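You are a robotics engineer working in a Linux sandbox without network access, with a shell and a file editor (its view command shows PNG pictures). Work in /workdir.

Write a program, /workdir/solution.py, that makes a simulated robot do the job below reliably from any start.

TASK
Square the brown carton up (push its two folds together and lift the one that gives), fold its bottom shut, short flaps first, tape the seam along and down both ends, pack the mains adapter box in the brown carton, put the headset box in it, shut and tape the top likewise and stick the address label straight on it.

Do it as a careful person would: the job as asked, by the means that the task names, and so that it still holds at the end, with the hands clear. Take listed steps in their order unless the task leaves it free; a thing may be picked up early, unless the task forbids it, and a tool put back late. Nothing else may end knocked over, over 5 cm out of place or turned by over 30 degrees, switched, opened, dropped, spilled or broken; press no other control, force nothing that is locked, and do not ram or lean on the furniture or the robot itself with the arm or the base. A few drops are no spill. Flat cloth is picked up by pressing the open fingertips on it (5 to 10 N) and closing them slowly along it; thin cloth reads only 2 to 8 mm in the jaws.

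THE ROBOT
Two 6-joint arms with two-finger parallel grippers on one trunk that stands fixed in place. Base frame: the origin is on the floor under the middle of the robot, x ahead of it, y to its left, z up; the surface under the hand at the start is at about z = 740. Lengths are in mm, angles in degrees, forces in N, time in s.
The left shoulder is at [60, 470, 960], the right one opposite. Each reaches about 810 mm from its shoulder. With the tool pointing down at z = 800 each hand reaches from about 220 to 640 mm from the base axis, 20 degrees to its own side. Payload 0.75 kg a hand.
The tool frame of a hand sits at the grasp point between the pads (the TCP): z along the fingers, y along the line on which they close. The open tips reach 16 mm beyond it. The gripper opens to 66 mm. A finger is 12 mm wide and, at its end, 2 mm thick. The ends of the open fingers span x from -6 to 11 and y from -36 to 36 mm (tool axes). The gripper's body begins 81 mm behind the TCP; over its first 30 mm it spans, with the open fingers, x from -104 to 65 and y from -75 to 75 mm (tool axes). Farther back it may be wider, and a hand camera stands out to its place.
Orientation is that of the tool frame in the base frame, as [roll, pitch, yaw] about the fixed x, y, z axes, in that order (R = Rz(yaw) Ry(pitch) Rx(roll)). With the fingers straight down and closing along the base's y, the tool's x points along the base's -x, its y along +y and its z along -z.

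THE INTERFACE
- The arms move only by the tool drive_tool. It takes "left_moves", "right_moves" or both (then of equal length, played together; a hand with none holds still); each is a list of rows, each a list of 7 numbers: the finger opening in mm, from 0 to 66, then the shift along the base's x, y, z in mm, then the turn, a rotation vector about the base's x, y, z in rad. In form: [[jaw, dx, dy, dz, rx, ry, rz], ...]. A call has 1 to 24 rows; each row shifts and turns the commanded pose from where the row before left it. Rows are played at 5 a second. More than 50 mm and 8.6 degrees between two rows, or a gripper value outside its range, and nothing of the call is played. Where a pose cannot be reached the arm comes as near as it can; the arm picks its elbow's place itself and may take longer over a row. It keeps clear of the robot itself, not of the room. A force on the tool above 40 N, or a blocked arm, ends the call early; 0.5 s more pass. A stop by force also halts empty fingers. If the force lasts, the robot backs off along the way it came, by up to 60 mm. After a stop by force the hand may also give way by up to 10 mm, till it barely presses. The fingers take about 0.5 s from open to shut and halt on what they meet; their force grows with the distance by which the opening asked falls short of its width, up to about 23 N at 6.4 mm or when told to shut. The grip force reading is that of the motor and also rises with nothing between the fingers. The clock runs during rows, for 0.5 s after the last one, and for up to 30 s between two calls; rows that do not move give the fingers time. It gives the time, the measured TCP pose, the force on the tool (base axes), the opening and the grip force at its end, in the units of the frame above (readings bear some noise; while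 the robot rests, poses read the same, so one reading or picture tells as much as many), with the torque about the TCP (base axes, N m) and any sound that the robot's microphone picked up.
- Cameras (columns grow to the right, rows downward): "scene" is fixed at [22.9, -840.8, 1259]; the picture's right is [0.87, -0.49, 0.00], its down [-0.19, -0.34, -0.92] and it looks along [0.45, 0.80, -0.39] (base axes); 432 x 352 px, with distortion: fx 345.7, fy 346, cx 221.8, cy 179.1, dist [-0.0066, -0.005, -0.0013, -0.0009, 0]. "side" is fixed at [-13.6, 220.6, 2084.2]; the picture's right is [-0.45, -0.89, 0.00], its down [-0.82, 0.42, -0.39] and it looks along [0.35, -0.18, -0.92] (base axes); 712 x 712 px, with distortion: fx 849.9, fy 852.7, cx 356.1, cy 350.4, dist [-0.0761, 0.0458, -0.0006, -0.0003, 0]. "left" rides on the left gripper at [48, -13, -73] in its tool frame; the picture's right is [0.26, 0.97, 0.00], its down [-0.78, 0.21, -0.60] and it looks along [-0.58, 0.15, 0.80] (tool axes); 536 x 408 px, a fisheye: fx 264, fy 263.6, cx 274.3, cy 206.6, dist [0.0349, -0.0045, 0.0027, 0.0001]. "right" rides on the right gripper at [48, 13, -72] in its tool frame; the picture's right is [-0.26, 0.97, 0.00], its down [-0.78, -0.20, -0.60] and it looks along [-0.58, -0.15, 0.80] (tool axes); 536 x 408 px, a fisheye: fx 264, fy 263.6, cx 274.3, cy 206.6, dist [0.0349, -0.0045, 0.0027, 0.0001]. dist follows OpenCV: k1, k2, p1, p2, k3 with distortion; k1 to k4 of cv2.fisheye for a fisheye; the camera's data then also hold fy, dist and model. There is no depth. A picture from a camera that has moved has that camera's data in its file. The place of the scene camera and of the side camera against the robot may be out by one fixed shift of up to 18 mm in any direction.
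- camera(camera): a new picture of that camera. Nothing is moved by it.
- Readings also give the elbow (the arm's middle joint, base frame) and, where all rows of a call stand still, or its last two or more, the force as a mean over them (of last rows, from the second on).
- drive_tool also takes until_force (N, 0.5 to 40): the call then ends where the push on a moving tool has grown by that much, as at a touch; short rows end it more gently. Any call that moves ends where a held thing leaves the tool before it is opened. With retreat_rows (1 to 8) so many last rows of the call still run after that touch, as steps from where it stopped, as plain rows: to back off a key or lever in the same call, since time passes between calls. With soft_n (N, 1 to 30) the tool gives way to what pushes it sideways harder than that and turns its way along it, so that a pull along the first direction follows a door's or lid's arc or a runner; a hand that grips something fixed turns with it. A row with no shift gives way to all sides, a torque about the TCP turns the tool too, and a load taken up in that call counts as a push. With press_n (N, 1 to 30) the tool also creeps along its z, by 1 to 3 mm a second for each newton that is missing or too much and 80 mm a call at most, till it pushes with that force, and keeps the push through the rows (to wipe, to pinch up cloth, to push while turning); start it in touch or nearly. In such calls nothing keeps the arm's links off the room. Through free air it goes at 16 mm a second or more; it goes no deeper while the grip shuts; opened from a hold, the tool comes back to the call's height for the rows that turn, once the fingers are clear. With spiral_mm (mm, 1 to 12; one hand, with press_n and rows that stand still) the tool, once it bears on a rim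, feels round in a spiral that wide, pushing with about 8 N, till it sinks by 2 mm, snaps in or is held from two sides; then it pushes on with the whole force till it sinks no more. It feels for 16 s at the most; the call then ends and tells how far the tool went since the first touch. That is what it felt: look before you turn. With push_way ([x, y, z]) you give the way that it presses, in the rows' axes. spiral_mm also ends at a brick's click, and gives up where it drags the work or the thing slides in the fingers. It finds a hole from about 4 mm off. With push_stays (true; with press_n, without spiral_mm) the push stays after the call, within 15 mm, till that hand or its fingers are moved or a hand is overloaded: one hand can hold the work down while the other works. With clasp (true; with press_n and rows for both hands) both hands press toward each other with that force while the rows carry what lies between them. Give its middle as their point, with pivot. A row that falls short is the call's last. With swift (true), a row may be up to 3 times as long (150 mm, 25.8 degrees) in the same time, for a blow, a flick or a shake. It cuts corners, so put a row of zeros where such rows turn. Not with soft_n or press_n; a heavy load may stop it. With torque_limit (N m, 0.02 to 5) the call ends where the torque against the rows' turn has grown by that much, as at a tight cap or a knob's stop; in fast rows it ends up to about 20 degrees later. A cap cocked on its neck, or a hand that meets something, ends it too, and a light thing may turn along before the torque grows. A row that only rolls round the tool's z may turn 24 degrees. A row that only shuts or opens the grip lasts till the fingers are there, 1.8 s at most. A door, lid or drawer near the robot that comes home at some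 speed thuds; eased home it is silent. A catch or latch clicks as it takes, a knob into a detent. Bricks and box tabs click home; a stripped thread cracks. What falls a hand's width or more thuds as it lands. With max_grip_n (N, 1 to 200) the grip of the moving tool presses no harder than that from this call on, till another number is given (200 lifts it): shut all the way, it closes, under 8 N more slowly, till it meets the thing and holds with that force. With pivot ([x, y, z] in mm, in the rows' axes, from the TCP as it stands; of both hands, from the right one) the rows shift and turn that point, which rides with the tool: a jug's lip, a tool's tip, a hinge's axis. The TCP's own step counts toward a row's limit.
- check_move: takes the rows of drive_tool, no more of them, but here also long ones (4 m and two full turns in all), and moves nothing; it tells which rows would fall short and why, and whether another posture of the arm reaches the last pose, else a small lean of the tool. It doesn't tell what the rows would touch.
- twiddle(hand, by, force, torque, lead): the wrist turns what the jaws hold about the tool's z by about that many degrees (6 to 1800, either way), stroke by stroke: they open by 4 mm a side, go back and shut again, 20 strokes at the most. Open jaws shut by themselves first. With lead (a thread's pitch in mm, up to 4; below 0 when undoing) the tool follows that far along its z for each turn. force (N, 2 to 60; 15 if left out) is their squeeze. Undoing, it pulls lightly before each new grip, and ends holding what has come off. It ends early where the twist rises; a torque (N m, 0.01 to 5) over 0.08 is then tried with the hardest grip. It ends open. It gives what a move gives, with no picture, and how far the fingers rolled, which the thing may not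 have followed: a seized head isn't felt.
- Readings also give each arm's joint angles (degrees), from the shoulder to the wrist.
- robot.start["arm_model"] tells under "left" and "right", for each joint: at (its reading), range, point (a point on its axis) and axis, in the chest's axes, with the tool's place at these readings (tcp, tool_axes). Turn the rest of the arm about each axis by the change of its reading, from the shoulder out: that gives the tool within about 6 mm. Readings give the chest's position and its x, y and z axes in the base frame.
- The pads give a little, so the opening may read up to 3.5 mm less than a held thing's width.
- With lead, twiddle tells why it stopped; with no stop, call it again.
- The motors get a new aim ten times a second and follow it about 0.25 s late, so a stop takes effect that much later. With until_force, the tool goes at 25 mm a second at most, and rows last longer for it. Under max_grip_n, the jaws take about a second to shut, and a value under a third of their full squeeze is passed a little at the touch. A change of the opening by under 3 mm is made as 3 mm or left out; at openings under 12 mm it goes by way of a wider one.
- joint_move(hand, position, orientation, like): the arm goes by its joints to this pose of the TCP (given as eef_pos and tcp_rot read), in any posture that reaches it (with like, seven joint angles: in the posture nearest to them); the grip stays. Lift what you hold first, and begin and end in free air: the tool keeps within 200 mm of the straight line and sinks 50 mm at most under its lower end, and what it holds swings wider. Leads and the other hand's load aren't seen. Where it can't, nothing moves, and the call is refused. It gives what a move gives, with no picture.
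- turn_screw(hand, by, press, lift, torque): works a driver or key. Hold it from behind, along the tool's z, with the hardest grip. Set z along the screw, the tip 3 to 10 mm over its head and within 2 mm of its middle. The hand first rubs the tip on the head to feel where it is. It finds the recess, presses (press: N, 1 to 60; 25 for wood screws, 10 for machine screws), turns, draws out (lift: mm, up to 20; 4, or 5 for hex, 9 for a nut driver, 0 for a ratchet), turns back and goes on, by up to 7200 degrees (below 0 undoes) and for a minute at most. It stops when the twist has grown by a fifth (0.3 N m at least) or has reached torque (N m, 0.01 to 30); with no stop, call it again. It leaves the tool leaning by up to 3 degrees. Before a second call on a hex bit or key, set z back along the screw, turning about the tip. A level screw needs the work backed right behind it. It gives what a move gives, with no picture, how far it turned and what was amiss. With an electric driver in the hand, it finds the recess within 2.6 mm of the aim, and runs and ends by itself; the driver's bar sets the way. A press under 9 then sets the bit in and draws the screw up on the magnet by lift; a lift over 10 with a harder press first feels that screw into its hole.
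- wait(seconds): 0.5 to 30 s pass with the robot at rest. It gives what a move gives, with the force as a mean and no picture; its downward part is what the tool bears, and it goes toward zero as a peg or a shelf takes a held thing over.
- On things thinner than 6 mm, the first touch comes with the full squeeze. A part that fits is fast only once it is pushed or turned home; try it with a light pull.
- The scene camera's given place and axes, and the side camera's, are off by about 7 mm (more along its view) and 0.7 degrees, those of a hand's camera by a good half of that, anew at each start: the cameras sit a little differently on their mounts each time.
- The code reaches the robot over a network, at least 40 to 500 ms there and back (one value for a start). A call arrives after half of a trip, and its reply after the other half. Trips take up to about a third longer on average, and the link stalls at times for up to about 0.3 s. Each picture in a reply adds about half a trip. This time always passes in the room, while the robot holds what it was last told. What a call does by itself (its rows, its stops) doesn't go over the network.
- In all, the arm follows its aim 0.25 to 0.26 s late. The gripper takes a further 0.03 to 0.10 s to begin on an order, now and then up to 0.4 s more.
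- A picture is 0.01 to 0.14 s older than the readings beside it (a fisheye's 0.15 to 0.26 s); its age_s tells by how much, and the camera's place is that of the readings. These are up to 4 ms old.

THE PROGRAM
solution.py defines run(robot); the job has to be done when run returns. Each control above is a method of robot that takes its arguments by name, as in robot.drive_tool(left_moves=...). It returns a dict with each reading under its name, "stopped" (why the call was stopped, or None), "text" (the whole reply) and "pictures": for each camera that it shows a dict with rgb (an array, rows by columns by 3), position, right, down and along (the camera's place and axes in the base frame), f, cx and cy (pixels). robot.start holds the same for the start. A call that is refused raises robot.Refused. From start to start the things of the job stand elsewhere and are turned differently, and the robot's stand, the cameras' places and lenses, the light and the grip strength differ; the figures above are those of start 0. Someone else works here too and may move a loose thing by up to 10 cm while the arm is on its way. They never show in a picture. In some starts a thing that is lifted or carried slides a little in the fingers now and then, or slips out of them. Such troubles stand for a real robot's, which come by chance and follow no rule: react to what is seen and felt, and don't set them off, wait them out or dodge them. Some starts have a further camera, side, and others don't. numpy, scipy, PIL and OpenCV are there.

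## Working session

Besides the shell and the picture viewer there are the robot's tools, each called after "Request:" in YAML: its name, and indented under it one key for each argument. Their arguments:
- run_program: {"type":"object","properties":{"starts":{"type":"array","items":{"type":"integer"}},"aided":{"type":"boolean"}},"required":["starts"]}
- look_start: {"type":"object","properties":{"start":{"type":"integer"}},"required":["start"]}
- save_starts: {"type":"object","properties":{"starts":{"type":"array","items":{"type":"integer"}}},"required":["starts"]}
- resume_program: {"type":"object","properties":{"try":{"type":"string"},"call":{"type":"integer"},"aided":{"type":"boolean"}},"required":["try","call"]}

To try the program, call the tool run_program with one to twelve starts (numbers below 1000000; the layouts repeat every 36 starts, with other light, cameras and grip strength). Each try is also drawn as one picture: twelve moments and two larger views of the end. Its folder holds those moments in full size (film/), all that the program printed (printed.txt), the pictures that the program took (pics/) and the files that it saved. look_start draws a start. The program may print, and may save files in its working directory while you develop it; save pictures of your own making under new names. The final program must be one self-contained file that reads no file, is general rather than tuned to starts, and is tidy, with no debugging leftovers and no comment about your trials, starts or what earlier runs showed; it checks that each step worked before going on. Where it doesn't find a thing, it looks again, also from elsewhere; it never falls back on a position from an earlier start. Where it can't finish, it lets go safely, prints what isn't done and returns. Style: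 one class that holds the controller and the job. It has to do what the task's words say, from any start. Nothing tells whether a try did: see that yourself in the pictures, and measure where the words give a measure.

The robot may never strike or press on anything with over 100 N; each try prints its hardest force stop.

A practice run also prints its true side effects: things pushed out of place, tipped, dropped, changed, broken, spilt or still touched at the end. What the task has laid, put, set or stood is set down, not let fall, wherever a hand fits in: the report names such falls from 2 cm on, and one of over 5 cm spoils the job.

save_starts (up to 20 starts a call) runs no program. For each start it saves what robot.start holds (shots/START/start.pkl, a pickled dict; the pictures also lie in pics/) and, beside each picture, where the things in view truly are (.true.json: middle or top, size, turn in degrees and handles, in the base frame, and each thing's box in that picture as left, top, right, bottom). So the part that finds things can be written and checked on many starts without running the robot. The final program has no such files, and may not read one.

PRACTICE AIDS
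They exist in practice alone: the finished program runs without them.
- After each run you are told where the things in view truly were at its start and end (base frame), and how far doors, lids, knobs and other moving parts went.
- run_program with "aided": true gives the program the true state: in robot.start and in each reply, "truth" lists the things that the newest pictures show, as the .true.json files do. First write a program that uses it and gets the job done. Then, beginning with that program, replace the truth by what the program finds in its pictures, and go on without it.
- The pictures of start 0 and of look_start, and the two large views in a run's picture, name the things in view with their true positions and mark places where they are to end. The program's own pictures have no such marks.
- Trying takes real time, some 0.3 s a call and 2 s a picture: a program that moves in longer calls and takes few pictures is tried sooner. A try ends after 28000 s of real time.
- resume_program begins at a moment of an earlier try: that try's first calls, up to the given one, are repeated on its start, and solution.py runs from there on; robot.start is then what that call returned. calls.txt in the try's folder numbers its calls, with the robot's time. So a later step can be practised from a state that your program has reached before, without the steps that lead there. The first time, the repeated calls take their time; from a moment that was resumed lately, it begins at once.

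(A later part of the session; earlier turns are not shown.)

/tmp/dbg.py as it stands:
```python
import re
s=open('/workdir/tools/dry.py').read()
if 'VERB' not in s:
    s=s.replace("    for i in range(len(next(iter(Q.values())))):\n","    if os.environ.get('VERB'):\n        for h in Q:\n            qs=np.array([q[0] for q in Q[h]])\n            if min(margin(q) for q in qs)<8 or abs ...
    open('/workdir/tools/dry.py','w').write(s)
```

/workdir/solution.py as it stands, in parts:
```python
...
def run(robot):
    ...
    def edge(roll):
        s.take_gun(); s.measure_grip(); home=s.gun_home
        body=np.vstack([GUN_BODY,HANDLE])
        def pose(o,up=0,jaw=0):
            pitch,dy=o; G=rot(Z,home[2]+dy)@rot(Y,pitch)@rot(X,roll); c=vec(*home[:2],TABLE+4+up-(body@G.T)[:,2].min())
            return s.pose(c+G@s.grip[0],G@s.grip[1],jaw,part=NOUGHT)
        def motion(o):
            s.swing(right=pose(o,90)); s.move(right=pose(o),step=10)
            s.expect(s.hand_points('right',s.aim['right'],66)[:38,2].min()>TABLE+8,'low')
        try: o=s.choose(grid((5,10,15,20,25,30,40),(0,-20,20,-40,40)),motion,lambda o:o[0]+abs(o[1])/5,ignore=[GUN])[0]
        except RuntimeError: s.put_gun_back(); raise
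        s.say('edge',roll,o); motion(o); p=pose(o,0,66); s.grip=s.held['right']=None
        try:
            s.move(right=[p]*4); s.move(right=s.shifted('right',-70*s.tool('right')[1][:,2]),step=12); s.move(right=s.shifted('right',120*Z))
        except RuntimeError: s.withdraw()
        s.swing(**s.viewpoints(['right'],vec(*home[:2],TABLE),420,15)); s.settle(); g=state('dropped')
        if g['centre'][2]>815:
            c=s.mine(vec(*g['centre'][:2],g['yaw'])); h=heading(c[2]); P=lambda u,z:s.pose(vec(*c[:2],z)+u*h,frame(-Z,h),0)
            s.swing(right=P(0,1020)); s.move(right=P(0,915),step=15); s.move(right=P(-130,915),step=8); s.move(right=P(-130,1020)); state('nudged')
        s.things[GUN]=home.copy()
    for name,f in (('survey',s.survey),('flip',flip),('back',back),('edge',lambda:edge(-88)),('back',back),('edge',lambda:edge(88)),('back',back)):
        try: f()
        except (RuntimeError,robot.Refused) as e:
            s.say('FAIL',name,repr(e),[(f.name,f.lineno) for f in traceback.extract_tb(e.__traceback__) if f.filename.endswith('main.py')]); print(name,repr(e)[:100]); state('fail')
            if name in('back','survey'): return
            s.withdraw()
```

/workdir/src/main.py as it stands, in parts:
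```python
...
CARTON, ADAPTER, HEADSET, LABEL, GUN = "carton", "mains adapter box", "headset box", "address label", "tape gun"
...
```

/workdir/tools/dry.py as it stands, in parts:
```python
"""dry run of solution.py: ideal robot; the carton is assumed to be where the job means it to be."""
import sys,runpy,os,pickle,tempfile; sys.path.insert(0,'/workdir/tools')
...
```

```bash
cd /workdir && diff src/main_098.py src/main.py
```

```text
116d115
< ROLLS = {ADAPTER: (0, 90), HEADSET: (0, 90), LABEL: (0,), GUN: (0,)}  # How each may lie, about its long axis.
117a117
> HELD_LABEL = grid((-90, 0, 90), (-45, 45), (60, 125))  # Where in the tool frame a pinched label may droop to.
119c119,126
< GUN_PARTS = [grid((-152, -25), (-26, -7), (-15, 15)), disc(35, 10, 35, 24.5)]
---
> HANDLE, HUB, TAPE_ROLL = grid((-152, -25), (-26, -7), (-15, 15)), disc(35, 10, 35, 24.5), disc(35, 10, 53, -24, 24)
> # For each way that the gun may lie, rolled about its length: how its nose rises, its height and what shows of it.
> GUN_STANCES = {0: (0, GUN_Z, [("blue", HANDLE), ("blue", HUB)]),
>                -90: (19.5, 789, [("blue", HANDLE), ("card", TAPE_ROLL)]),
>                90: (7, 786, [("blue", HANDLE), ("card", TAPE_ROLL)]),
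>                270: (-49.5, 827, [("blue", HANDLE), ("card", TAPE_ROLL)]),
>                180: (3, 767, [("blue", np.minimum(HANDLE, (-45, 0, 15))), ("blue", HUB[HUB[:, 1] > 20] * (1, 1, -1))])}
> ROLLS = {ADAPTER: (0, 90), HEADSET: (0, 90), LABEL: (0,), GUN: tuple(GUN_STANCES)}
345c352
<         start = self.aim[hand]
---
>         start, load = self.aim[hand], [HELD_LABEL] if self.held[hand] == LABEL else []
351c358
<             points = np.vstack([self.hand_points(hand, curve(height)(t), 66) for t in np.linspace(0.1, 0.9, 9)])
---
>             points = np.vstack([self.hand_points(hand, curve(height)(t), 66, load) for t in np.linspace(0.1, 0.9, 13)])
354c361
<         return curve(min(range(0, 25, 4), key=cost))
---
>         return curve(min(range(0, 41 if len(load) else 25, 4), key=cost))
369c376
<     def hand_points(self, hand, q, jaw):
---
>     def hand_points(self, hand, q, jaw, load=()):
372c379
<         points = [BODY, finger, finger * vec(1, -1, 1)]
---
>         points = [BODY, finger, finger * vec(1, -1, 1), *load]
674a682,686
>     @staticmethod
>     def on_gun(points, place, roll):
>         rise, z, _ = GUN_STANCES[roll]
>         return placed(points @ (rot(Y, -rise) @ rot(X, roll)).T, place, z)
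> 
677c689
<             return [("blue", placed(part, place, GUN_Z)) for part in GUN_PARTS]
---
>             return [(colour, self.on_gun(part, place, roll)) for colour, part in GUN_STANCES[roll][2]]
683c695
<         """The place of a box, the label or the gun in these views, or None. Notes if it lies on its side."""
---
>         """The place of a box, the label or the gun in these views, or None. Notes how it is rolled."""
685c697,698
<         for roll in sorted(ROLLS[name], key=lambda roll: roll != self.rolled[name]):
---
>         rolls = (0,) if name == GUN and not self.gun_astray else ROLLS[name]
>         for roll in sorted(rolls, key=lambda roll: roll != self.rolled[name]):
687c700,701
<             if agree > 15 and share > (0.6 if roll == self.rolled[name] else 0.8) and agree * share ** 2 > 1.3 * best:
---
>             least = (30, 0.5) if name == GUN and roll else (15, 0.6 if roll in (0, self.rolled[name]) else 0.8)
>             if agree > least[0] and share > least[1] and agree * share ** 2 > 1.3 * best:
706,707c720,722
<             guesses = [np.r_[middle - (rot(Z, yaw) @ vec(35, 10, 0))[:2], yaw]
<                        for middle in self.blobs(views, "blue", GUN_Z + 24, 1500, 6000) for yaw in range(-180, 180, 10)]
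---
>             mark = self.on_gun((HANDLE if roll else HUB).mean(0), NOUGHT, roll)
>             guesses = [np.r_[middle - (rot(Z, yaw) @ mark)[:2], yaw]
>                        for middle in self.blobs(views, "blue", mark[2], 1500, 8000) for yaw in range(-180, 180, 10)]
1130a1146,1196
>     def topple_motion(self):
>         """Take the gun that stands on its edge by the handle and roll it till it sinks onto its plate."""
>         place, roll = self.things[GUN], self.rolled[GUN]
>         handle, nose = self.on_gun(vec(-65, -16.5, 0), place, roll), heading(place[2])
>         rolled = placed(-65 * X, place, TABLE + 53)
> 
>         def by_handle(share, jaw, back=0):
>             axes = rot(nose, -52 * share * sin(roll)) @ frame(lean(nose, 12), nose)
>             return self.pose(handle + share * (rolled - handle) - back * axes[:, 2], axes, jaw, part=NOUGHT)
> 
>         self.swing(right=by_handle(0, 66, 100))
>         self.move(right=by_handle(0, 66), step=12)
>         self.move(right=[by_handle(0, 0)] * 5 + [by_handle(1, 0)] + [by_handle(1, 56)] * 3, step=12)
>         self.move(right=by_handle(1, 56, 60), step=10)
>         self.move(right=self.shifted("right", 120 * Z))
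> 
>     def upend_motion(self, option):
>         """Let the upturned gun hang by its tail, turn it round and lay it down on its plate."""
>         def by_tail(place, side, tip, up=0, back=0, tilt=0, jaw=0):
>             nose = placed(vec(NOSE[0] - back, 16.5 * side, NOSE[2]), place, GUN_Z)
>             point = nose + rot(Z, place[2]) @ rot(Y, tip) @ vec(-268, 0, -NOSE[2]) + up * Z
>             axes = frame(lean(heading(place[2]), tilt), heading(place[2] + option[0]) * side)
>             return self.pose(point, axes, jaw, part=NOUGHT)
> 
>         here, there = self.things[GUN], self.gun_home + option[1:]
>         self.swing(right=by_tail(here, 1, 0, 130, jaw=50))
>         self.move(right=[by_tail(here, 1, 0, up, jaw=50) for up in (40, -5)], step=15)
>         self.move(right=[by_tail(here, 1, 0, -5)] * 7, max_grip_n=18)
>         self.move(right=[by_tail(here, 1, tip, 0, 2 * tip) for tip in range(10, 71, 10)], step=15)
>         self.move(right=by_tail(here, 1, 70, 60, 140), step=15)
>         self.swing(right=by_tail(there, -1, 70, 60, 140))
>         self.move(right=[by_tail(there, -1, 70, up, 0, 45) for up in (60, 0)], step=15)
>         self.move(right=[by_tail(there, -1, tip, 0, 0, 0.64 * tip) for tip in range(60, -1, -10)], step=12)
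>         self.move(right=[by_tail(there, -1, 0, up, jaw=50) for up in (0, 0, 0, 130)], max_grip_n=200)
>         if self.trial is None:
>             self.things[GUN] = there
> 
>     def right_gun(self):
>         """Hover over the gun, having brought it to lie on its plate if it has fallen otherwise."""
>         for _ in range(4):
>             self.close_in(GUN, "right", lambda: self.at_gun(self.gun_twist(), 66, 130 + 80 * self.gun_astray))
>             if self.rolled[GUN] == 0:
>                 return
>             if self.rolled[GUN] == 180:
>                 self.upend_motion(self.choose(grid((0, 180), (0, 40, -40), (0,), (0, 20, -20)), self.upend_motion,
>                                               lambda option: norm(option[1:]) / 10, ignore=[GUN])[0])
>             else:
>                 self.topple_motion()
>             self.rolled[GUN] = 0
>         raise RuntimeError("the tape gun does not lie on its plate")
> 
1133c1199
<         self.close_in(GUN, "right", lambda: self.at_gun(self.gun_twist(), 66, 130))
---
>         self.right_gun()
1156c1222
<             return [("blue", (part - point) @ axes) for part in GUN_PARTS]
---
>             return [("blue", (part - point) @ axes) for part in (HANDLE, HUB)]
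```

```bash
cd /workdir && python3 - <<'E'
s=open('solution.py').read()
a=s.index("        if g['centre'][2]>815:"); b=s.index("        s.things[GUN]=home.copy()")
s=s[:a]+s[b:]
s=s.replace("('flip',flip),('back',back),","")
s=s.replace("        s.things[GUN]=home.copy()","        s.things[GUN]=home.copy(); s.gun_astray=True")
open('solution.py','w').write(s)
E
tail -12 solution.py; sed -n 1095,1290p src/main.py
```

```text
        s.say('edge',roll,o); motion(o); p=pose(o,0,66); s.grip=s.held['right']=None
        try:
            s.move(right=[p]*4); s.move(right=s.shifted('right',-70*s.tool('right')[1][:,2]),step=12); s.move(right=s.shifted('right',120*Z))
        except RuntimeError: s.withdraw()
        s.swing(**s.viewpoints(['right'],vec(*home[:2],TABLE),420,15)); s.settle(); g=state('dropped')
        s.things[GUN]=home.copy(); s.gun_astray=True
    for name,f in (('survey',s.survey),('edge',lambda:edge(-88)),('back',back),('edge',lambda:edge(88)),('back',back)):
        try: f()
        except (RuntimeError,robot.Refused) as e:
            s.say('FAIL',name,repr(e),[(f.name,f.lineno) for f in traceback.extract_tb(e.__traceback__) if f.filename.endswith('main.py')]); print(name,repr(e)[:100]); state('fail')
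            if name in('back','survey'): return
            s.withdraw()
            far = 65
        self.swing(right=on_far_flap(far, 80))
        self.move(right=on_far_flap(far, 25))
        self.move(right=[on_far_flap(far, 2), on_far_flap(far, 2, 5)], step=8)
        if pinched:
            pinch(1, (65, 14, 58), (65, 14, 58), (65, 14, 58, 0, 25), (65, 14, 58, 0, 70), step=12)
        self.move(right=[on_far_flap((far + 90) / 2, 1, 7), on_far_flap(90, 0, 8)], step=8)
        self.expect(self.lag("right")[2] > -9, "the far flap does not go down")
        self.assume(np.r_[self.carton[:5], 90, 90, 90], self.top)
        if near < 28:
            take(-1)
            bend(-1, 10, 26, 42, 54, 68)
            pinch(-1, (50, 0, 50), (35, 0, 35), (35, 20, 35), (35, 20, 35), (35, 20, 35, 0, 70), step=12)
            self.assume(np.r_[self.carton[:4], 34, 90, 90, 90], self.top)
        self.swing(on_near_flap(self.carton[4], 70))
        self.glance(["left"], long=6)
        near = min(self.carton[4], 90)
        self.move(on_near_flap(near, 20))
        self.move([on_near_flap(near + share * (90 - near), 1, 12.5 * share ** 0.3) for share in np.linspace(0, 1, 5)],
                  step=8)
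        self.expect(norm(self.lag("left")) < 20 and self.lag("left")[2] > -9, "the near flap does not go down")
        self.ease("left")
        self.assume(np.r_[self.carton[:3], np.full(5, 90)], self.top)
        self.move(right=self.shifted("right", 30 * Z))
        self.move(right=self.shifted("right", 60 * self.along - 60 * self.across + 20 * Z))

    def astride_seam(self, a, z, force=0, b=0):
        return self.pose(self.at(a, b, z), frame(lean(self.along, 45), -self.along), 56, -force * Z)

    # ---------------------------------------------------------------- tape

    @staticmethod
    def gun_grip(pitch, u=-40, depth=0):
        """The TCP in the gun's frame, and the tool's axes in it."""
        return vec(u, -16.5, -depth), frame(vec(sin(pitch), 0, -cos(pitch)), X)

    def at_gun(self, twist, jaw, up=0, tip=0, tilt=0):
        """The right hand on the handle of the gun, which is tipped up about its nose."""
        place = self.things[GUN]
        point, axes = self.gun_grip(8, -38, -3)
        gun, nose = rot(Z, place[2]), placed(NOSE, place, GUN_Z)
        point = nose + rot(gun[:, 1], tip) @ gun @ (point - NOSE) + up * Z
        return self.pose(point, rot(gun[:, 1], -tilt) @ rot(Z, twist) @ gun @ axes, jaw, part=NOUGHT)

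    def gun_twist(self):
        def motion(twist):
            self.swing(right=self.at_gun(twist, 50, 130))
            self.move(right=[self.at_gun(twist, 0, *stage) for stage in ((0, 0, 0), (0, 39, 11), (130, 39, 11))])

        return self.choose(range(-16, 17, 4), motion, lambda twist: abs(twist) / 6, ignore=[GUN])[0]

    def topple_motion(self):
        """Take the gun that stands on its edge by the handle and roll it till it sinks onto its plate."""
        place, roll = self.things[GUN], self.rolled[GUN]
        handle, nose = self.on_gun(vec(-65, -16.5, 0), place, roll), heading(place[2])
        rolled = placed(-65 * X, place, TABLE + 53)

        def by_handle(share, jaw, back=0):
            axes = rot(nose, -52 * share * sin(roll)) @ frame(lean(nose, 12), nose)
            return self.pose(handle + share * (rolled - handle) - back * axes[:, 2], axes, jaw, part=NOUGHT)

        self.swing(right=by_handle(0, 66, 100))
        self.move(right=by_handle(0, 66), step=12)
        self.move(right=[by_handle(0, 0)] * 5 + [by_handle(1, 0)] + [by_handle(1, 56)] * 3, step=12)
        self.move(right=by_handle(1, 56, 60), step=10)
        self.move(right=self.shifted("right", 120 * Z))

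    def upend_motion(self, option):
        """Let the upturned gun hang by its tail, turn it round and lay it down on its plate."""
        def by_tail(place, side, tip, up=0, back=0, tilt=0, jaw=0):
            nose = placed(vec(NOSE[0] - back, 16.5 * side, NOSE[2]), place, GUN_Z)
            point = nose + rot(Z, place[2]) @ rot(Y, tip) @ vec(-268, 0, -NOSE[2]) + up * Z
            axes = frame(lean(heading(place[2]), tilt), heading(place[2] + option[0]) * side)
            return self.pose(point, axes, jaw, part=NOUGHT)

        here, there = self.things[GUN], self.gun_home + option[1:]
        self.swing(right=by_tail(here, 1, 0, 130, jaw=50))
        self.move(right=[by_tail(here, 1, 0, up, jaw=50) for up in (40, -5)], step=15)
        self.move(right=[by_tail(here, 1, 0, -5)] * 7, max_grip_n=18)
        self.move(right=[by_tail(here, 1, tip, 0, 2 * tip) for tip in range(10, 71, 10)], step=15)
        self.move(right=by_tail(here, 1, 70, 60, 140), step=15)
        self.swing(right=by_tail(there, -1, 70, 60, 140))
        self.move(right=[by_tail(there, -1, 70, up, 0, 45) for up in (60, 0)], step=15)
        self.move(right=[by_tail(there, -1, tip, 0, 0, 0.64 * tip) for tip in range(60, -1, -10)], step=12)
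        self.move(right=[by_tail(there, -1, 0, up, jaw=50) for up in (0, 0, 0, 130)], max_grip_n=200)
        if self.trial is None:
            self.things[GUN] = there

    def right_gun(self):
        """Hover over the gun, having brought it to lie on its plate if it has fallen otherwise."""
        for _ in range(4):
            self.close_in(GUN, "right", lambda: self.at_gun(self.gun_twist(), 66, 130 + 80 * self.gun_astray))
            if self.rolled[GUN] == 0:
                return
            if self.rolled[GUN] == 180:
                self.upend_motion(self.choose(grid((0, 180), (0, 40, -40), (0,), (0, 20, -20)), self.upend_motion,
                                              lambda option: norm(option[1:]) / 10, ignore=[GUN])[0])
            else:
                self.topple_motion()
            self.rolled[GUN] = 0
        raise RuntimeError("the tape gun does not lie on its plate")

    def take_gun(self):
        """Grip the handle lightly and tip the gun up till its tail lies against the hand, then grip hard."""
        self.right_gun()
        if self.gun_home is None or not self.gun_astray and norm((self.gun_home - self.things[GUN])[:2]) > 30:
            self.gun_home = self.things[GUN]
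        twist, self.gun_astray = self.gun_twist(), True
        self.swing(right=self.at_gun(twist, 50, 130))
        self.move(right=self.at_gun(twist, 50, 40))
        self.move(right=self.at_gun(twist, 50), step=10)
        self.move(right=[self.at_gun(twist, 0)] * 7, max_grip_n=18)
        self.expect(12 < self.gap("right") < 30, "the gun's handle is not between the fingers")
        self.move(right=[self.at_gun(twist, 0, 0, 0.78 * arc, arc ** 2 / 227) for arc in range(5, 51, 5)], step=8)
        self.move(right=[self.at_gun(twist, 0, 0, 39, 11)] * 4, max_grip_n=200)
        self.grip, self.held["right"] = self.gun_grip(54), GUN
        self.move(right=self.shifted("right", 30 * Z), step=8)
        self.move(right=self.shifted("right", 100 * Z))

    def measure_grip(self):
        """See how the gun really lies in the fingers."""
        def grip(values):
            point, axes = self.gun_grip(*values[:3])
            return point, rot(X, values[3]) @ rot(Z, values[4]) @ axes

        def shape(values):
            point, axes = grip(values)
            return [("blue", (part - point) @ axes) for part in (HANDLE, HUB)]

        values, agree, share = self.fit(self.snap("right"), shape, vec(53, -47, 2, 0, 0), vec(6, 10, 5, 1, 0.7),
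                                        (50, 36, 24, 14, 8, 5, 4), lambda view, _: self.mount["right"], 0.2)
        self.expect(agree > 15 and share > 0.35, "the gun does not lie in the hand as it should")
        self.grip = grip(values)

    def put_gun_back(self):
        self.things[GUN] = self.gun_home + (self.grip[0][0] + 34) * heading(self.gun_home[2])
        twist, slid = self.gun_twist(), np.clip(self.grip[0][2] - 3, 0, 15)
        self.swing(right=self.at_gun(twist, 0, 110, 50))
        self.move(right=self.at_gun(twist, 0, 10 + slid, 50), step=15)
        self.move(right=[self.at_gun(twist, 0, slid, tip) for tip in range(45, -1, -5)], step=8)
        self.grip = self.held["right"] = None
        self.move(right=[self.at_gun(twist, jaw, slid) for jaw in (0, 50, 50, 50)])
        self.move(right=self.at_gun(twist, 66, 130))
        self.look_for(GUN, "right")
        off = self.things[GUN] - self.gun_home
        self.gun_astray = norm(off[:2]) > 38 or abs(wrap(off[2])) > 22

    def roller(self, a, z, pitch, forward=0, down=0):
        """The gun's roller at a point of the seam, pressing along it and down, the gun pitched over it.
        On the end walls it leans a little across the seam, so that the pressure keeps its tail against the hand."""
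        nose = cos(pitch) * self.along - sin(pitch) * Z
        slant, b = (np.interp(pitch, (35, 60, 95, 120), values) for values in ((5, 1, 1, 3), (10, 7, 6, 4)))
        gun = np.array([nose, cross(nose, self.across), -self.across]).T @ rot(Y, slant)
        arm, force = gun @ (ROLLER - self.grip[0]), forward * self.along - down * Z
        axes = rot(self.across, cross(arm, force) @ self.across / 250) @ gun @ self.grip[1]
        return self.pose(self.at(a, b, z), axes, 0, force, axes.T @ arm)

    def tape_motion(self):
        """Roll up the right end, along the seam and down the left end, feeling for each, and tear the tape off."""
        miss, unstrained = np.zeros(2), self.gap("right")

        def roll(*stages, step):
            route = [self.roller(a + miss[0], z + miss[1], *rest) for a, z, *rest in stages]
            *hold, force = self.goal["left"]
            self.move([(*hold, force[2] * Z - waypoint[4] * (0.5, 0.5, 0)) for waypoint in route], route, step=step)

        def feel(axis, *stages):
            for repeat in range(3):
                roll(*(stages[-1:] * 2 if repeat else stages), step=8)
                lag = self.lag("right") @ (self.along, Z)[axis]
                if abs(lag) < 4 or self.gap("right") > unstrained + 1.5:
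                    return
                miss[axis] -= np.clip(lag, -8, 8) * (repeat < 2)
            self.expect(abs(lag) < 10, "the roller does not meet the carton")

        def from_afar(a, b, z, force=0):
            axes = frame(lean(rot(Z, -58) @ self.along, 48), -Z) @ rot(Z, 295)
            return self.pose(self.at(a, b, z), axes, 0, -force * Z)

        low, pitch = (-80, 30) if self.top == SLEEVE else (-74, 33)
        roll((150, -58, 124), step=30)
        feel(0, (125, -58, 124), (125, -58, 124, -8.5))
        roll((124, -2, 124, -8.5), (124, 12, 120, -3), (124, 32, 108), (94, 32, 94), step=6)
        feel(1, (94, 17, 90), (94, 16, 90, 0, 9))
        roll((min(102, 102 + self.lag("right") @ self.along), 16, 90, 0, 9), step=6)
        feel(1, (50, 15, 85, 0, 9))
        self.move([self.shifted("left", NOUGHT), self.shifted("left", 20 * Z), self.astride_seam(-70, 60, b=30)])
        self.swing(from_afar(-30, 53, 50))
        self.move([from_afar(-30, 53, 6), from_afar(-30, 53, 6, 9)], step=10)
        miss[0] = min(miss[0], 0)
        feel(1, (-30, 15, 76, 0, 9), (-80, 15, 70, 0, 9))
        roll((-106, 15, 68, 0, 9), (-110, 15, 66, 0, 3), (-138, 18, 45), (-138, -8, 30), step=6)
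        self.move([from_afar(-30, 53, 6), from_afar(-30, 53, 22), from_afar(12, 12, 22), from_afar(12, 12, 6),
                   from_afar(12, 12, 6, 11)], step=12)
        feel(0, (-125, -8, 30), (-125, -8, 30, 8.5))
        roll((-124, low, pitch, 8.5), step=6)
```

Request:
run_program:
  starts: [0,3,17,24,28]
  aided: true

```text
start 0: the program ran to its end; ended at 101 s after 60 calls; force stops 0; side effects: none; picture: runs/101_start0/film.png
truly, at the start (base frame, mm): brown carton middle [471.0, -62.0, 742.0], turned -88.0 degrees; mains adapter box middle [308.0, 115.0, 758.0], turned 91.0 degrees; brown carton inside top [427.0, -63.0, 818.0], turned -88.0 degrees; headset box middle [404.0, 240.0, 756.0], turned 153.0 degrees; address label middle [583.0, 140.0, 815.0], turned -76.0 degrees; brown carton front bottom flap middle [383.0, -65.0, 742.0], turned to 0.0 degrees (shut 90.0, open 0.0); brown carton left bottom flap middle [385.0, -30.0, 748.0], turned to 0.0 degrees (shut 90.0, open 0.0); brown carton back bottom flap middle [389.0, -215.0, 751.0], turned to 0.0 degrees (shut 90.0, open 0.0); brown carton right bottom flap middle [394.0, -250.0, 744.0], turned to -0.0 degrees (shut 90.0, open 0.0); brown carton left wall middle [470.0, -27.0, 748.0], turned to 2.0 degrees (shut 90.0, open 0.0); brown carton back wall middle [478.0, -211.0, 751.0], turned to 178.0 degrees (shut 90.0, open 0.0); brown carton right wall middle [479.0, -247.0, 744.0], turned to 2.0 degrees (shut 90.0, open 0.0); brown carton left top flap middle [555.0, -23.0, 748.0], turned to 0.0 degrees (shut 90.0, open 0.0); brown carton front top flap middle [560.0, -58.0, 742.0], turned to 0.0 degrees (shut 90.0, open 0.0); label feeder middle [608.0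, 146.0, 777.0], turned -76.0 degrees; brown carton back top flap middle [566.0, -208.0, 751.0], turned to 0.0 degrees (shut 90.0, open 0.0)
truly, at the end (base frame, mm): brown carton middle [471.0, -62.0, 742.0], turned -88.0 degrees; mains adapter box middle [308.0, 115.0, 758.0], turned 91.0 degrees; brown carton inside top [427.0, -63.0, 818.0], turned -88.0 degrees; headset box middle [404.0, 240.0, 756.0], turned 153.0 degrees; address label middle [583.0, 140.0, 815.0], turned -76.0 degrees; blue tape gun middle [556.0, -504.0, 827.0], turned -1.0 degrees; brown carton left wall middle [470.0, -27.0, 748.0], turned to 2.0 degrees (shut 90.0, open 0.0); label feeder middle [608.0, 146.0, 777.0], turned -76.0 degrees; brown carton left top flap middle [555.0, -23.0, 748.0], turned to 0.0 degrees (shut 90.0, open 0.0); brown carton left bottom flap middle [385.0, -30.0, 748.0], turned to 0.0 degrees (shut 90.0, open 0.0); brown carton front top flap middle [560.0, -58.0, 742.0], turned to 0.0 degrees (shut 90.0, open 0.0); brown carton front bottom flap middle [383.0, -65.0, 742.0], turned to 0.0 degrees (shut 90.0, open 0.0); burnt heater middle [506.0, -769.0, 783.0], turned -90.0 degrees; brown carton right wall middle [479.0, -247.0, 744.0], turned to 2.0 degrees (shut 90.0, open 0.0); new heater middle [506.0, -821.0, 783.0], turned -90.0 degrees; heater stand middle [506.0, -795.0, 748.0], turned -90.0 degrees
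truly, parts that move: brown carton front bottom flap turns from 90 (shut) to 0 (open) degrees: 0 at the start, 0 to 0 on the way, 0 at the end; brown carton left bottom flap turns from 90 (shut) to 0 (open) degrees: 0 at the start, 0 to 0 on the way, 0 at the end; brown carton back bottom flap turns from 90 (shut) to 0 (open) degrees: 0 at the start, 0 to 0 on the way, 0 at the end; brown carton right bottom flap turns from 90 (shut) to 0 (open) degrees: -0 at the start, -0 to -0 on the way, -0 at the end; brown carton left wall turns from 90 (shut) to 0 (open) degrees: 2 at the start, 2 to 2 on the way, 2 at the end; brown carton back wall turns from 90 (shut) to 0 (open) degrees: 178 at the start, 178 to 178 on the way, 178 at the end; brown carton right wall turns from 90 (shut) to 0 (open) degrees: 2 at the start, 2 to 2 on the way, 2 at the end; brown carton left top flap turns from 90 (shut) to 0 (open) degrees: 0 at the start, 0 to 0 on the way, 0 at the end
back RuntimeError('the right arm cannot reach [ 505. -502.  985.]')

start 3: the program ran to its end; ended at 99 s after 57 calls; force stops 0; side effects: none; picture: runs/101_start3/film.png
truly, at the start (base frame, mm): brown carton middle [470.0, -78.0, 742.0], turned -99.0 degrees; mains adapter box middle [380.0, 133.0, 758.0], turned 77.0 degrees; brown carton inside top [426.0, -71.0, 818.0], turned -99.0 degrees; headset box middle [471.0, 111.0, 756.0], turned -105.0 degrees; address label middle [622.0, 145.0, 815.0], turned -128.0 degrees; brown carton back bottom flap middle [360.0, -213.0, 751.0], turned to 0.0 degrees (shut 90.0, open 0.0); brown carton back wall middle [448.0, -226.0, 751.0], turned to 178.0 degrees (shut 90.0, open 0.0); brown carton right bottom flap middle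 [358.0, -248.0, 744.0], turned to -0.0 degrees (shut 90.0, open 0.0); brown carton front bottom flap middle [382.0, -65.0, 742.0], turned to 0.0 degrees (shut 90.0, open 0.0); brown carton left bottom flap middle [391.0, -31.0, 748.0], turned to 0.0 degrees (shut 90.0, open 0.0); brown carton back top flap middle [535.0, -240.0, 751.0], turned to 0.0 degrees (shut 90.0, open 0.0); brown carton left wall middle [475.0, -43.0, 748.0], turned to 2.0 degrees (shut 90.0, open 0.0); brown carton front top flap middle [558.0, -91.0, 742.0], turned to 0.0 degrees (shut 90.0, open 0.0); brown carton left top flap middle [559.0, -56.0, 748.0], turned to 0.0 degrees (shut 90.0, open 0.0); label feeder middle [642.0, 129.0, 777.0], turned -128.0 degrees; blue tape gun middle [590.0, -476.0, 769.0], turned -6.0 degrees
truly, at the end (base frame, mm): brown carton middle [470.0, -78.0, 742.0], turned -99.0 degrees; mains adapter box middle [380.0, 133.0, 758.0], turned 77.0 degrees; brown carton inside top [426.0, -71.0, 818.0], turned -99.0 degrees; headset box middle [471.0, 111.0, 756.0], turned -105.0 degrees; address label middle [622.0, 145.0, 815.0], turned -128.0 degrees; blue tape gun middle [623.0, -472.0, 827.0], turned -8.0 degrees; brown carton left wall middle [475.0, -43.0, 748.0], turned to 2.0 degrees (shut 90.0, open 0.0); brown carton left bottom flap middle [391.0, -31.0, 748.0], turned to 0.0 degrees (shut 90.0, open 0.0); brown carton left top flap middle [559.0, -56.0, 748.0], turned to 0.0 degrees (shut 90.0, open 0.0); label feeder middle [642.0, 129.0, 777.0], turned -128.0 degrees; brown carton front bottom flap middle [382.0, -65.0, 742.0], turned to 0.0 degrees (shut 90.0, open 0.0); brown carton front top flap middle [558.0, -91.0, 742.0], turned to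 0.0 degrees (shut 90.0, open 0.0); burnt heater middle [556.0, -719.0, 783.0], turned -90.0 degrees; brown carton right top flap middle [526.0, -274.0, 744.0], turned to -0.0 degrees (shut 90.0, open 0.0); brown carton back top flap middle [535.0, -240.0, 751.0], turned to 0.0 degrees (shut 90.0, open 0.0); new heater middle [556.0, -771.0, 783.0], turned -90.0 degrees
truly, parts that move: brown carton back bottom flap turns from 90 (shut) to 0 (open) degrees: 0 at the start, 0 to 0 on the way, 0 at the end; brown carton back wall turns from 90 (shut) to 0 (open) degrees: 178 at the start, 178 to 178 on the way, 178 at the end; brown carton right bottom flap turns from 90 (shut) to 0 (open) degrees: -0 at the start, -0 to -0 on the way, -0 at the end; brown carton front bottom flap turns from 90 (shut) to 0 (open) degrees: 0 at the start, 0 to 0 on the way, 0 at the end; brown carton left bottom flap turns from 90 (shut) to 0 (open) degrees: 0 at the start, 0 to 0 on the way, 0 at the end; brown carton back top flap turns from 90 (shut) to 0 (open) degrees: 0 at the start, 0 to 0 on the way, 0 at the end; brown carton left wall turns from 90 (shut) to 0 (open) degrees: 2 at the start, 2 to 2 on the way, 2 at the end; brown carton front top flap turns from 90 (shut) to 0 (open) degrees: 0 at the start, 0 to 0 on the way, 0 at the end
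back RuntimeError('the right arm cannot reach [ 571. -463.  985.]')

start 17: the program ran to its end; ended at 134 s after 69 calls; force stops 0; side effects: none; picture: runs/101_start17/film.png
truly, at the start (base frame, mm): brown carton middle [366.0, 0.0, 742.0], turned -90.0 degrees; mains adapter box middle [370.0, 208.0, 758.0], turned -178.0 degrees; brown carton inside top [321.0, 0.0, 818.0], turned -90.0 degrees; headset box middle [370.0, 327.0, 756.0], turned 116.0 degrees; address label middle [481.0, 255.0, 815.0], turned -90.0 degrees; brown carton front bottom flap middle [277.0, 0.0, 742.0], turned to 0.0 degrees (shut 90.0, open 0.0); brown carton left bottom flap middle [281.0, 35.0, 748.0], turned to 0.0 degrees (shut 90.0, open 0.0); brown carton left wall middle [366.0, 35.0, 748.0], turned to 2.0 degrees (shut 90.0, open 0.0); brown carton back bottom flap middle [277.0, -150.0, 751.0], turned to 0.0 degrees (shut 90.0, open 0.0); brown carton back wall middle [366.0, -150.0, 751.0], turned to 178.0 degrees (shut 90.0, open 0.0); brown carton left top flap middle [451.0, 35.0, 748.0], turned to 0.0 degrees (shut 90.0, open 0.0); brown carton front top flap middle [455.0, 0.0, 742.0], turned to 0.0 degrees (shut 90.0, open 0.0); brown carton back top flap middle [455.0, -150.0, 751.0], turned to 0.0 degrees (shut 90.0, open 0.0); label feeder middle [507.0, 255.0, 777.0], turned -90.0 degrees; blue tape gun middle [400.0, -411.0, 769.0], turned 10.0 degrees
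truly, at the end (base frame, mm): brown carton middle [366.0, 0.0, 742.0], turned -90.0 degrees; mains adapter box middle [370.0, 208.0, 758.0], turned -178.0 degrees; brown carton inside top [321.0, 0.0, 818.0], turned -90.0 degrees; headset box middle [370.0, 327.0, 756.0], turned 116.0 degrees; address label middle [481.0, 255.0, 815.0], turned -90.0 degrees; blue tape gun middle [444.0, -428.0, 827.0], turned -30.0 degrees; brown carton right top flap middle [451.0, -185.0, 744.0], turned to -0.0 degrees (shut 90.0, open 0.0); brown carton right wall middle [366.0, -185.0, 744.0], turned to 2.0 degrees (shut 90.0, open 0.0); burnt heater middle [456.0, -669.0, 783.0], turned -90.0 degrees; brown carton left wall middle [366.0, 35.0, 748.0], turned to 2.0 degrees (shut 90.0, open 0.0); brown carton left bottom flap middle [281.0, 35.0, 748.0], turned to 0.0 degrees (shut 90.0, open 0.0); brown carton back top flap middle [455.0, -150.0, 751.0], turned to 0.0 degrees (shut 90.0, open 0.0); brown carton back wall middle [366.0, -150.0, 751.0], turned to 178.0 degrees (shut 90.0, open 0.0); brown carton left top flap middle [451.0, 35.0, 748.0], turned to 0.0 degrees (shut 90.0, open 0.0); label feeder middle [507.0, 255.0, 777.0], turned -90.0 degrees; brown carton front bottom flap middle [277.0, 0.0, 742.0], turned to 0.0 degrees (shut 90.0, open 0.0)
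truly, parts that move: brown carton front bottom flap turns from 90 (shut) to 0 (open) degrees: 0 at the start, 0 to 0 on the way, 0 at the end; brown carton left bottom flap turns from 90 (shut) to 0 (open) degrees: 0 at the start, 0 to 0 on the way, 0 at the end; brown carton left wall turns from 90 (shut) to 0 (open) degrees: 2 at the start, 2 to 2 on the way, 2 at the end; brown carton back bottom flap turns from 90 (shut) to 0 (open) degrees: 0 at the start, 0 to 0 on the way, 0 at the end; brown carton back wall turns from 90 (shut) to 0 (open) degrees: 178 at the start, 178 to 178 on the way, 178 at the end; brown carton left top flap turns from 90 (shut) to 0 (open) degrees: 0 at the start, 0 to 0 on the way, 0 at the end; brown carton front top flap turns from 90 (shut) to 0 (open) degrees: 0 at the start, 0 to 0 on the way, 0 at the end; brown carton back top flap turns from 90 (shut) to 0 (open) degrees: 0 at the start, 0 to 0 on the way, 0 at the end
back RuntimeError('the right wrist would whirl')

start 24: the program ran to its end; ended at 121 s after 71 calls; force stops 0; side effects: none; picture: runs/101_start24/film.png
truly, at the start (base frame, mm): brown carton middle [366.0, -50.0, 742.0], turned -90.0 degrees; mains adapter box middle [244.0, 263.0, 758.0], turned -97.0 degrees; brown carton inside top [321.0, -50.0, 818.0], turned -90.0 degrees; headset box middle [380.0, 165.0, 756.0], turned -121.0 degrees; address label middle [481.0, 205.0, 815.0], turned -90.0 degrees; label feeder middle [507.0, 205.0, 777.0], turned -90.0 degrees; brown carton left wall middle [366.0, -15.0, 748.0], turned to 2.0 degrees (shut 90.0, open 0.0); brown carton left bottom flap middle [281.0, -15.0, 748.0], turned to 0.0 degrees (shut 90.0, open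 0.0); brown carton front bottom flap middle [277.0, -50.0, 742.0], turned to 0.0 degrees (shut 90.0, open 0.0); brown carton left top flap middle [451.0, -15.0, 748.0], turned to 0.0 degrees (shut 90.0, open 0.0); brown carton front top flap middle [455.0, -50.0, 742.0], turned to 0.0 degrees (shut 90.0, open 0.0); brown carton back wall middle [366.0, -200.0, 751.0], turned to 178.0 degrees (shut 90.0, open 0.0); brown carton back bottom flap middle [277.0, -200.0, 751.0], turned to 0.0 degrees (shut 90.0, open 0.0); brown carton back top flap middle [455.0, -200.0, 751.0], turned to 0.0 degrees (shut 90.0, open 0.0)
truly, at the end (base frame, mm): brown carton middle [366.0, -50.0, 742.0], turned -90.0 degrees; mains adapter box middle [244.0, 263.0, 758.0], turned -97.0 degrees; brown carton inside top [321.0, -50.0, 818.0], turned -90.0 degrees; headset box middle [380.0, 165.0, 756.0], turned -121.0 degrees; address label middle [481.0, 205.0, 815.0], turned -90.0 degrees; blue tape gun middle [445.0, -479.0, 827.0], turned -14.0 degrees; burnt heater middle [456.0, -719.0, 783.0], turned -90.0 degrees; brown carton right top flap middle [451.0, -235.0, 744.0], turned to -0.0 degrees (shut 90.0, open 0.0); brown carton right wall middle [366.0, -235.0, 744.0], turned to 2.0 degrees (shut 90.0, open 0.0); brown carton left wall middle [366.0, -15.0, 748.0], turned to 2.0 degrees (shut 90.0, open 0.0); brown carton left bottom flap middle [281.0, -15.0, 748.0], turned to 0.0 degrees (shut 90.0, open 0.0); brown carton left top flap middle [451.0, -15.0, 748.0], turned to 0.0 degrees (shut 90.0, open 0.0); brown carton back top flap middle [455.0, -200.0, 751.0], turned to 0.0 degrees (shut 90.0, open 0.0); brown carton right bottom flap middle [281.0, -235.0, 744.0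], turned to -0.0 degrees (shut 90.0, open 0.0); brown carton back wall middle [366.0, -200.0, 751.0], turned to 178.0 degrees (shut 90.0, open 0.0); heater stand middle [456.0, -745.0, 748.0], turned -90.0 degrees
truly, parts that move: brown carton left wall turns from 90 (shut) to 0 (open) degrees: 2 at the start, 2 to 2 on the way, 2 at the end; brown carton left bottom flap turns from 90 (shut) to 0 (open) degrees: 0 at the start, 0 to 0 on the way, 0 at the end; brown carton front bottom flap turns from 90 (shut) to 0 (open) degrees: 0 at the start, 0 to 0 on the way, 0 at the end; brown carton left top flap turns from 90 (shut) to 0 (open) degrees: 0 at the start, 0 to 0 on the way, 0 at the end; brown carton front top flap turns from 90 (shut) to 0 (open) degrees: 0 at the start, 0 to 0 on the way, 0 at the end; brown carton back wall turns from 90 (shut) to 0 (open) degrees: 178 at the start, 178 to 178 on the way, 178 at the end; brown carton back bottom flap turns from 90 (shut) to 0 (open) degrees: 0 at the start, 0 to 0 on the way, 0 at the end; brown carton back top flap turns from 90 (shut) to 0 (open) degrees: 0 at the start, 0 to 0 on the way, 0 at the end
back RuntimeError('the right wrist would whirl')

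start 28: the program ran to its end; ended at 225 s after 133 calls; force stops 0; side effects: none; picture: runs/101_start28/film.png
truly, at the start (base frame, mm): brown carton middle [421.0, -200.0, 742.0], turned -86.0 degrees; mains adapter box middle [409.0, -12.0, 758.0], turned 81.0 degrees; brown carton inside top [377.0, -204.0, 818.0], turned -86.0 degrees; headset box middle [397.0, 155.0, 756.0], turned -116.0 degrees; address label middle [633.0, 111.0, 815.0], turned -111.0 degrees; brown carton back bottom flap middle [343.0, -356.0, 751.0], turned to 0.0 degrees (shut 90.0, open 0.0); brown carton front bottom flap middle [333.0, -207.0, 742.0], turned to 0.0 degrees (shut 90.0, open 0.0); brown carton left bottom flap middle [334.0, -171.0, 748.0], turned to 0.0 degrees (shut 90.0, open 0.0); brown carton back wall middle [432.0, -350.0, 751.0], turned to 178.0 degrees (shut 90.0, open 0.0); brown carton left wall middle [419.0, -165.0, 748.0], turned to 2.0 degrees (shut 90.0, open 0.0); brown carton right bottom flap middle [350.0, -391.0, 744.0], turned to -0.0 degrees (shut 90.0, open 0.0); brown carton left top flap middle [504.0, -159.0, 748.0], turned to 0.0 degrees (shut 90.0, open 0.0); brown carton back top flap middle [520.0, -344.0, 751.0], turned to 0.0 degrees (shut 90.0, open 0.0); brown carton front top flap middle [510.0, -194.0, 742.0], turned to 0.0 degrees (shut 90.0, open 0.0)
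truly, at the end (base frame, mm): brown carton middle [421.0, -200.0, 742.0], turned -86.0 degrees; mains adapter box middle [409.0, -12.0, 758.0], turned 81.0 degrees; brown carton inside top [377.0, -204.0, 818.0], turned -86.0 degrees; headset box middle [397.0, 155.0, 756.0], turned -116.0 degrees; address label middle [633.0, 111.0, 815.0], turned -111.0 degrees; blue tape gun middle [582.0, -533.0, 769.0], turned 22.0 degrees; brown carton right top flap middle [519.0, -379.0, 744.0], turned to -0.0 degrees (shut 90.0, open 0.0); brown carton left wall middle [419.0, -165.0, 748.0], turned to 2.0 degrees (shut 90.0, open 0.0); brown carton back top flap middle [520.0, -344.0, 751.0], turned to 0.0 degrees (shut 90.0, open 0.0); brown carton left bottom flap middle [334.0, -171.0, 748.0], turned to 0.0 degrees (shut 90.0, open 0.0); brown carton left top flap middle [504.0, -159.0, 748.0], turned to 0.0 degrees (shut 90.0, open 0.0); burnt heater middle [556.0, -819.0, 783.0], turned -90.0 degrees; brown carton back wall middle [432.0, -350.0, 751.0], turned to 178.0 degrees (shut 90.0, open 0.0); brown carton front bottom flap middle [333.0, -207.0, 742.0], turned to 0.0 degrees (shut 90.0, open 0.0); brown carton front top flap middle [510.0, -194.0, 742.0], turned to 0.0 degrees (shut 90.0, open 0.0); brown carton right bottom flap middle [350.0, -391.0, 744.0], turned to -0.0 degrees (shut 90.0, open 0.0)
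truly, parts that move: brown carton back bottom flap turns from 90 (shut) to 0 (open) degrees: 0 at the start, 0 to 0 on the way, 0 at the end; brown carton front bottom flap turns from 90 (shut) to 0 (open) degrees: 0 at the start, 0 to 0 on the way, 0 at the end; brown carton left bottom flap turns from 90 (shut) to 0 (open) degrees: 0 at the start, 0 to 0 on the way, 0 at the end; brown carton back wall turns from 90 (shut) to 0 (open) degrees: 178 at the start, 178 to 178 on the way, 178 at the end; brown carton left wall turns from 90 (shut) to 0 (open) degrees: 2 at the start, 2 to 2 on the way, 2 at the end; brown carton right bottom flap turns from 90 (shut) to 0 (open) degrees: -0 at the start, -0 to -0 on the way, -0 at the end; brown carton left top flap turns from 90 (shut) to 0 (open) degrees: 0 at the start, 0 to 0 on the way, 0 at the end; brown carton back top flap turns from 90 (shut) to 0 (open) degrees: 0 at the start, 0 to 0 on the way, 0 at the end
```

```bash
cd /workdir && grep "STATE\|edge\|FAIL" runs/101_start28/log.txt runs/101_start17/log.txt runs/101_start0/log.txt | cut -c1-260; grep -n "def choose" -A32 src/main.py; grep -n "def swing" -A42 src/main.py
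```

```text
runs/101_start28/log.txt:  56 edge -88 [5. 0.]
runs/101_start28/log.txt:  87 STATE dropped rolled 0 {'centre': [553.0, -591.0, 827.0], 'yaw': 5.0, 'tilt': 90, 't': 87.3}
runs/101_start28/log.txt: 114 STATE righted rolled 0 {'centre': [544.0, -609.0, 769.0], 'yaw': -10.0, 'tilt': 0, 't': 113.6}
runs/101_start28/log.txt: 134 edge 88 [10.  0.]
runs/101_start28/log.txt: 154 STATE dropped rolled 0 {'centre': [504.0, -614.0, 786.0], 'yaw': 41.0, 'tilt': 90, 't': 153.9}
runs/101_start28/log.txt: 224 STATE righted rolled 0 {'centre': [582.0, -533.0, 769.0], 'yaw': 22.0, 'tilt': 0, 't': 223.9}
runs/101_start17/log.txt:  64 edge -88 [  5. -40.]
runs/101_start17/log.txt: 105 STATE dropped rolled 0 {'centre': [444.0, -428.0, 827.0], 'yaw': -30.0, 'tilt': 90, 't': 105.4}
runs/101_start17/log.txt: 132 FAIL back RuntimeError('the right wrist would whirl') [('right_gun', 1193), ('topple_motion', 1158), ('move', 309), ('expect', 372)]
runs/101_start17/log.txt: 132 STATE fail rolled 270 {'centre': [444.0, -428.0, 827.0], 'yaw': -30.0, 'tilt': 90, 't': 132.4}
runs/101_start0/log.txt:  56 edge -88 [5. 0.]
runs/101_start0/log.txt:  89 STATE dropped rolled 0 {'centre': [556.0, -504.0, 827.0], 'yaw': -1.0, 'tilt': 90, 't': 88.8}
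runs/101_start0/log.txt: 100 FAIL back RuntimeError('the right arm cannot reach [ 505. -502.  985.]') [('right_gun', 1193), ('topple_motion', 1156), ('swing', 340), ('solve', 206)]
runs/101_start0/log.txt: 100 STATE fail rolled 270 {'centre': [556.0, -504.0, 827.0], 'yaw': -1.0, 'tilt': 90, 't': 99.8}
434:    def choose(self, options, motion, dislike=lambda option: 0, **rehearsal):
435-        """The option with which a motion goes best, what that costs and the room that it takes."""
436-        best = None, math.inf, None
437-        for disliked, option in sorted(((dislike(option), option) for option in options), key=lambda pair: pair[0]):
438-            if disliked >= best[1]:
439-                break
440-            cost, points = self.rehearse(lambda: motion(option), best[1] - disliked, **rehearsal)
441-            if cost + disliked < best[1]:
442-                best = option, cost + disliked, points
443-        self.expect(best[0] is not None, "there is no way within the arms' reach")
444-        return best
445-
446-    def assume(self, carton, top):
447-        """Take the carton to be at (x, y, yaw, skew and its near, right, far and left flaps' angles)."""
448-        self.top = top
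449-        self.carton = None if carton is None else np.r_[carton, np.zeros(8 - len(carton))]
450-        if carton is not None:
451-            self.along, self.across = heading(carton[2]), heading(carton[2] + 90)
452-        if self.trial is not None:
453-            blend = np.linspace(0, 1, 9)[:, None, None]
454-            edges = np.vstack([(part[:4] * blend + part[4:] * (1 - blend)).reshape(-1, 3)
455-                               for _, part in self.carton_shape(self.carton)])
456-            edges = edges[edges[:, 0] > 190]
457-            self.trial["points"] += [edges, edges[::3] + (edges.mean(0) - edges[::3]) * (0.5, 0.5, 0)]
458-
459-    def at(self, a, b, z):
460-        return vec(*self.carton[:2], (self.top or TABLE) + z) + a * self.along + b * self.across
461-
462-    # ---------------------------------------------------------------- seeing
463-
464-    def set_up_camera(self, hand):
465-        picture = self.robot.start["pictures"][hand]
466-        axes = Rotation.from_euler("xyz", self.robot.start[hand + "_tcp_rot"], degrees=True).as_matrix()
333:    def swing(self, left=None, right=None):
334-        """Go by the joints through free air, arching over what stands in the way."""
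335-        goals = {hand: goal for hand, goal in zip(HANDS, (left, right)) if goal is not None}
336-        if self.trial is not None:
337-            for hand, goal in goals.items():
338-                self.imagine(hand, goal, None)
339-            return
340-        curves = {hand: self.arch(hand, self.solve(hand, *goal[:3])[0]) for hand, goal in goals.items()}
341-        count = 1
342-        for hand, curve in curves.items():
343-            qs = np.array([curve(t) for t in np.linspace(0, 1, 13)])
344-            poses = [self.tool(hand, q) for q in qs]
345-            count = max(count, 12 * np.abs(np.diff(qs, axis=0)).max() / 9, *(
346-                12 * max(norm(b[0] - a[0]) / 34, norm(rotvec(b[1] @ a[1].T)) / 0.12) for a, b in zip(poses, poses[1:])))
347-        times = np.arange(1, math.ceil(count) + 1) / math.ceil(count)
348-        self.goal.update(goals)
349-        self.play({hand: [(curve(t), goals[hand][3], np.zeros(6)) for t in times] for hand, curve in curves.items()})
350-
351-    def arch(self, hand, goal):
352-        start, load = self.aim[hand], [HELD_LABEL] if self.held[hand] == LABEL else []
353-
354-        def curve(height):
355-            return lambda t: start + t * (goal - start) - vec(0, height * sin(180 * t), 0, 0, 0, 0)
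356-
357-        def cost(height):
358-            points = np.vstack([self.hand_points(hand, curve(height)(t), 66, load) for t in np.linspace(0.1, 0.9, 13)])
359-            return 0.3 * height + sum(max(0, 30 - room) for room in self.clearances(points, True).values())
360-
361-        return curve(min(range(0, 41 if len(load) else 25, 4), key=cost))
362-
363-    def settle(self):
364-        self.note(self.robot.wait(seconds=0.5))
365-
366-    def rest_pose(self, hand):
367-        return self.pose(vec(300, -300 * SIDE[hand], 1040), frame(-Z, -heading(45 * SIDE[hand])), 66)
368-
369-    @staticmethod
370-    def expect(condition, trouble):
371-        if not condition:
372-            raise RuntimeError(trouble)
373-
374-    # ---------------------------------------------------------------- planning
375-
```

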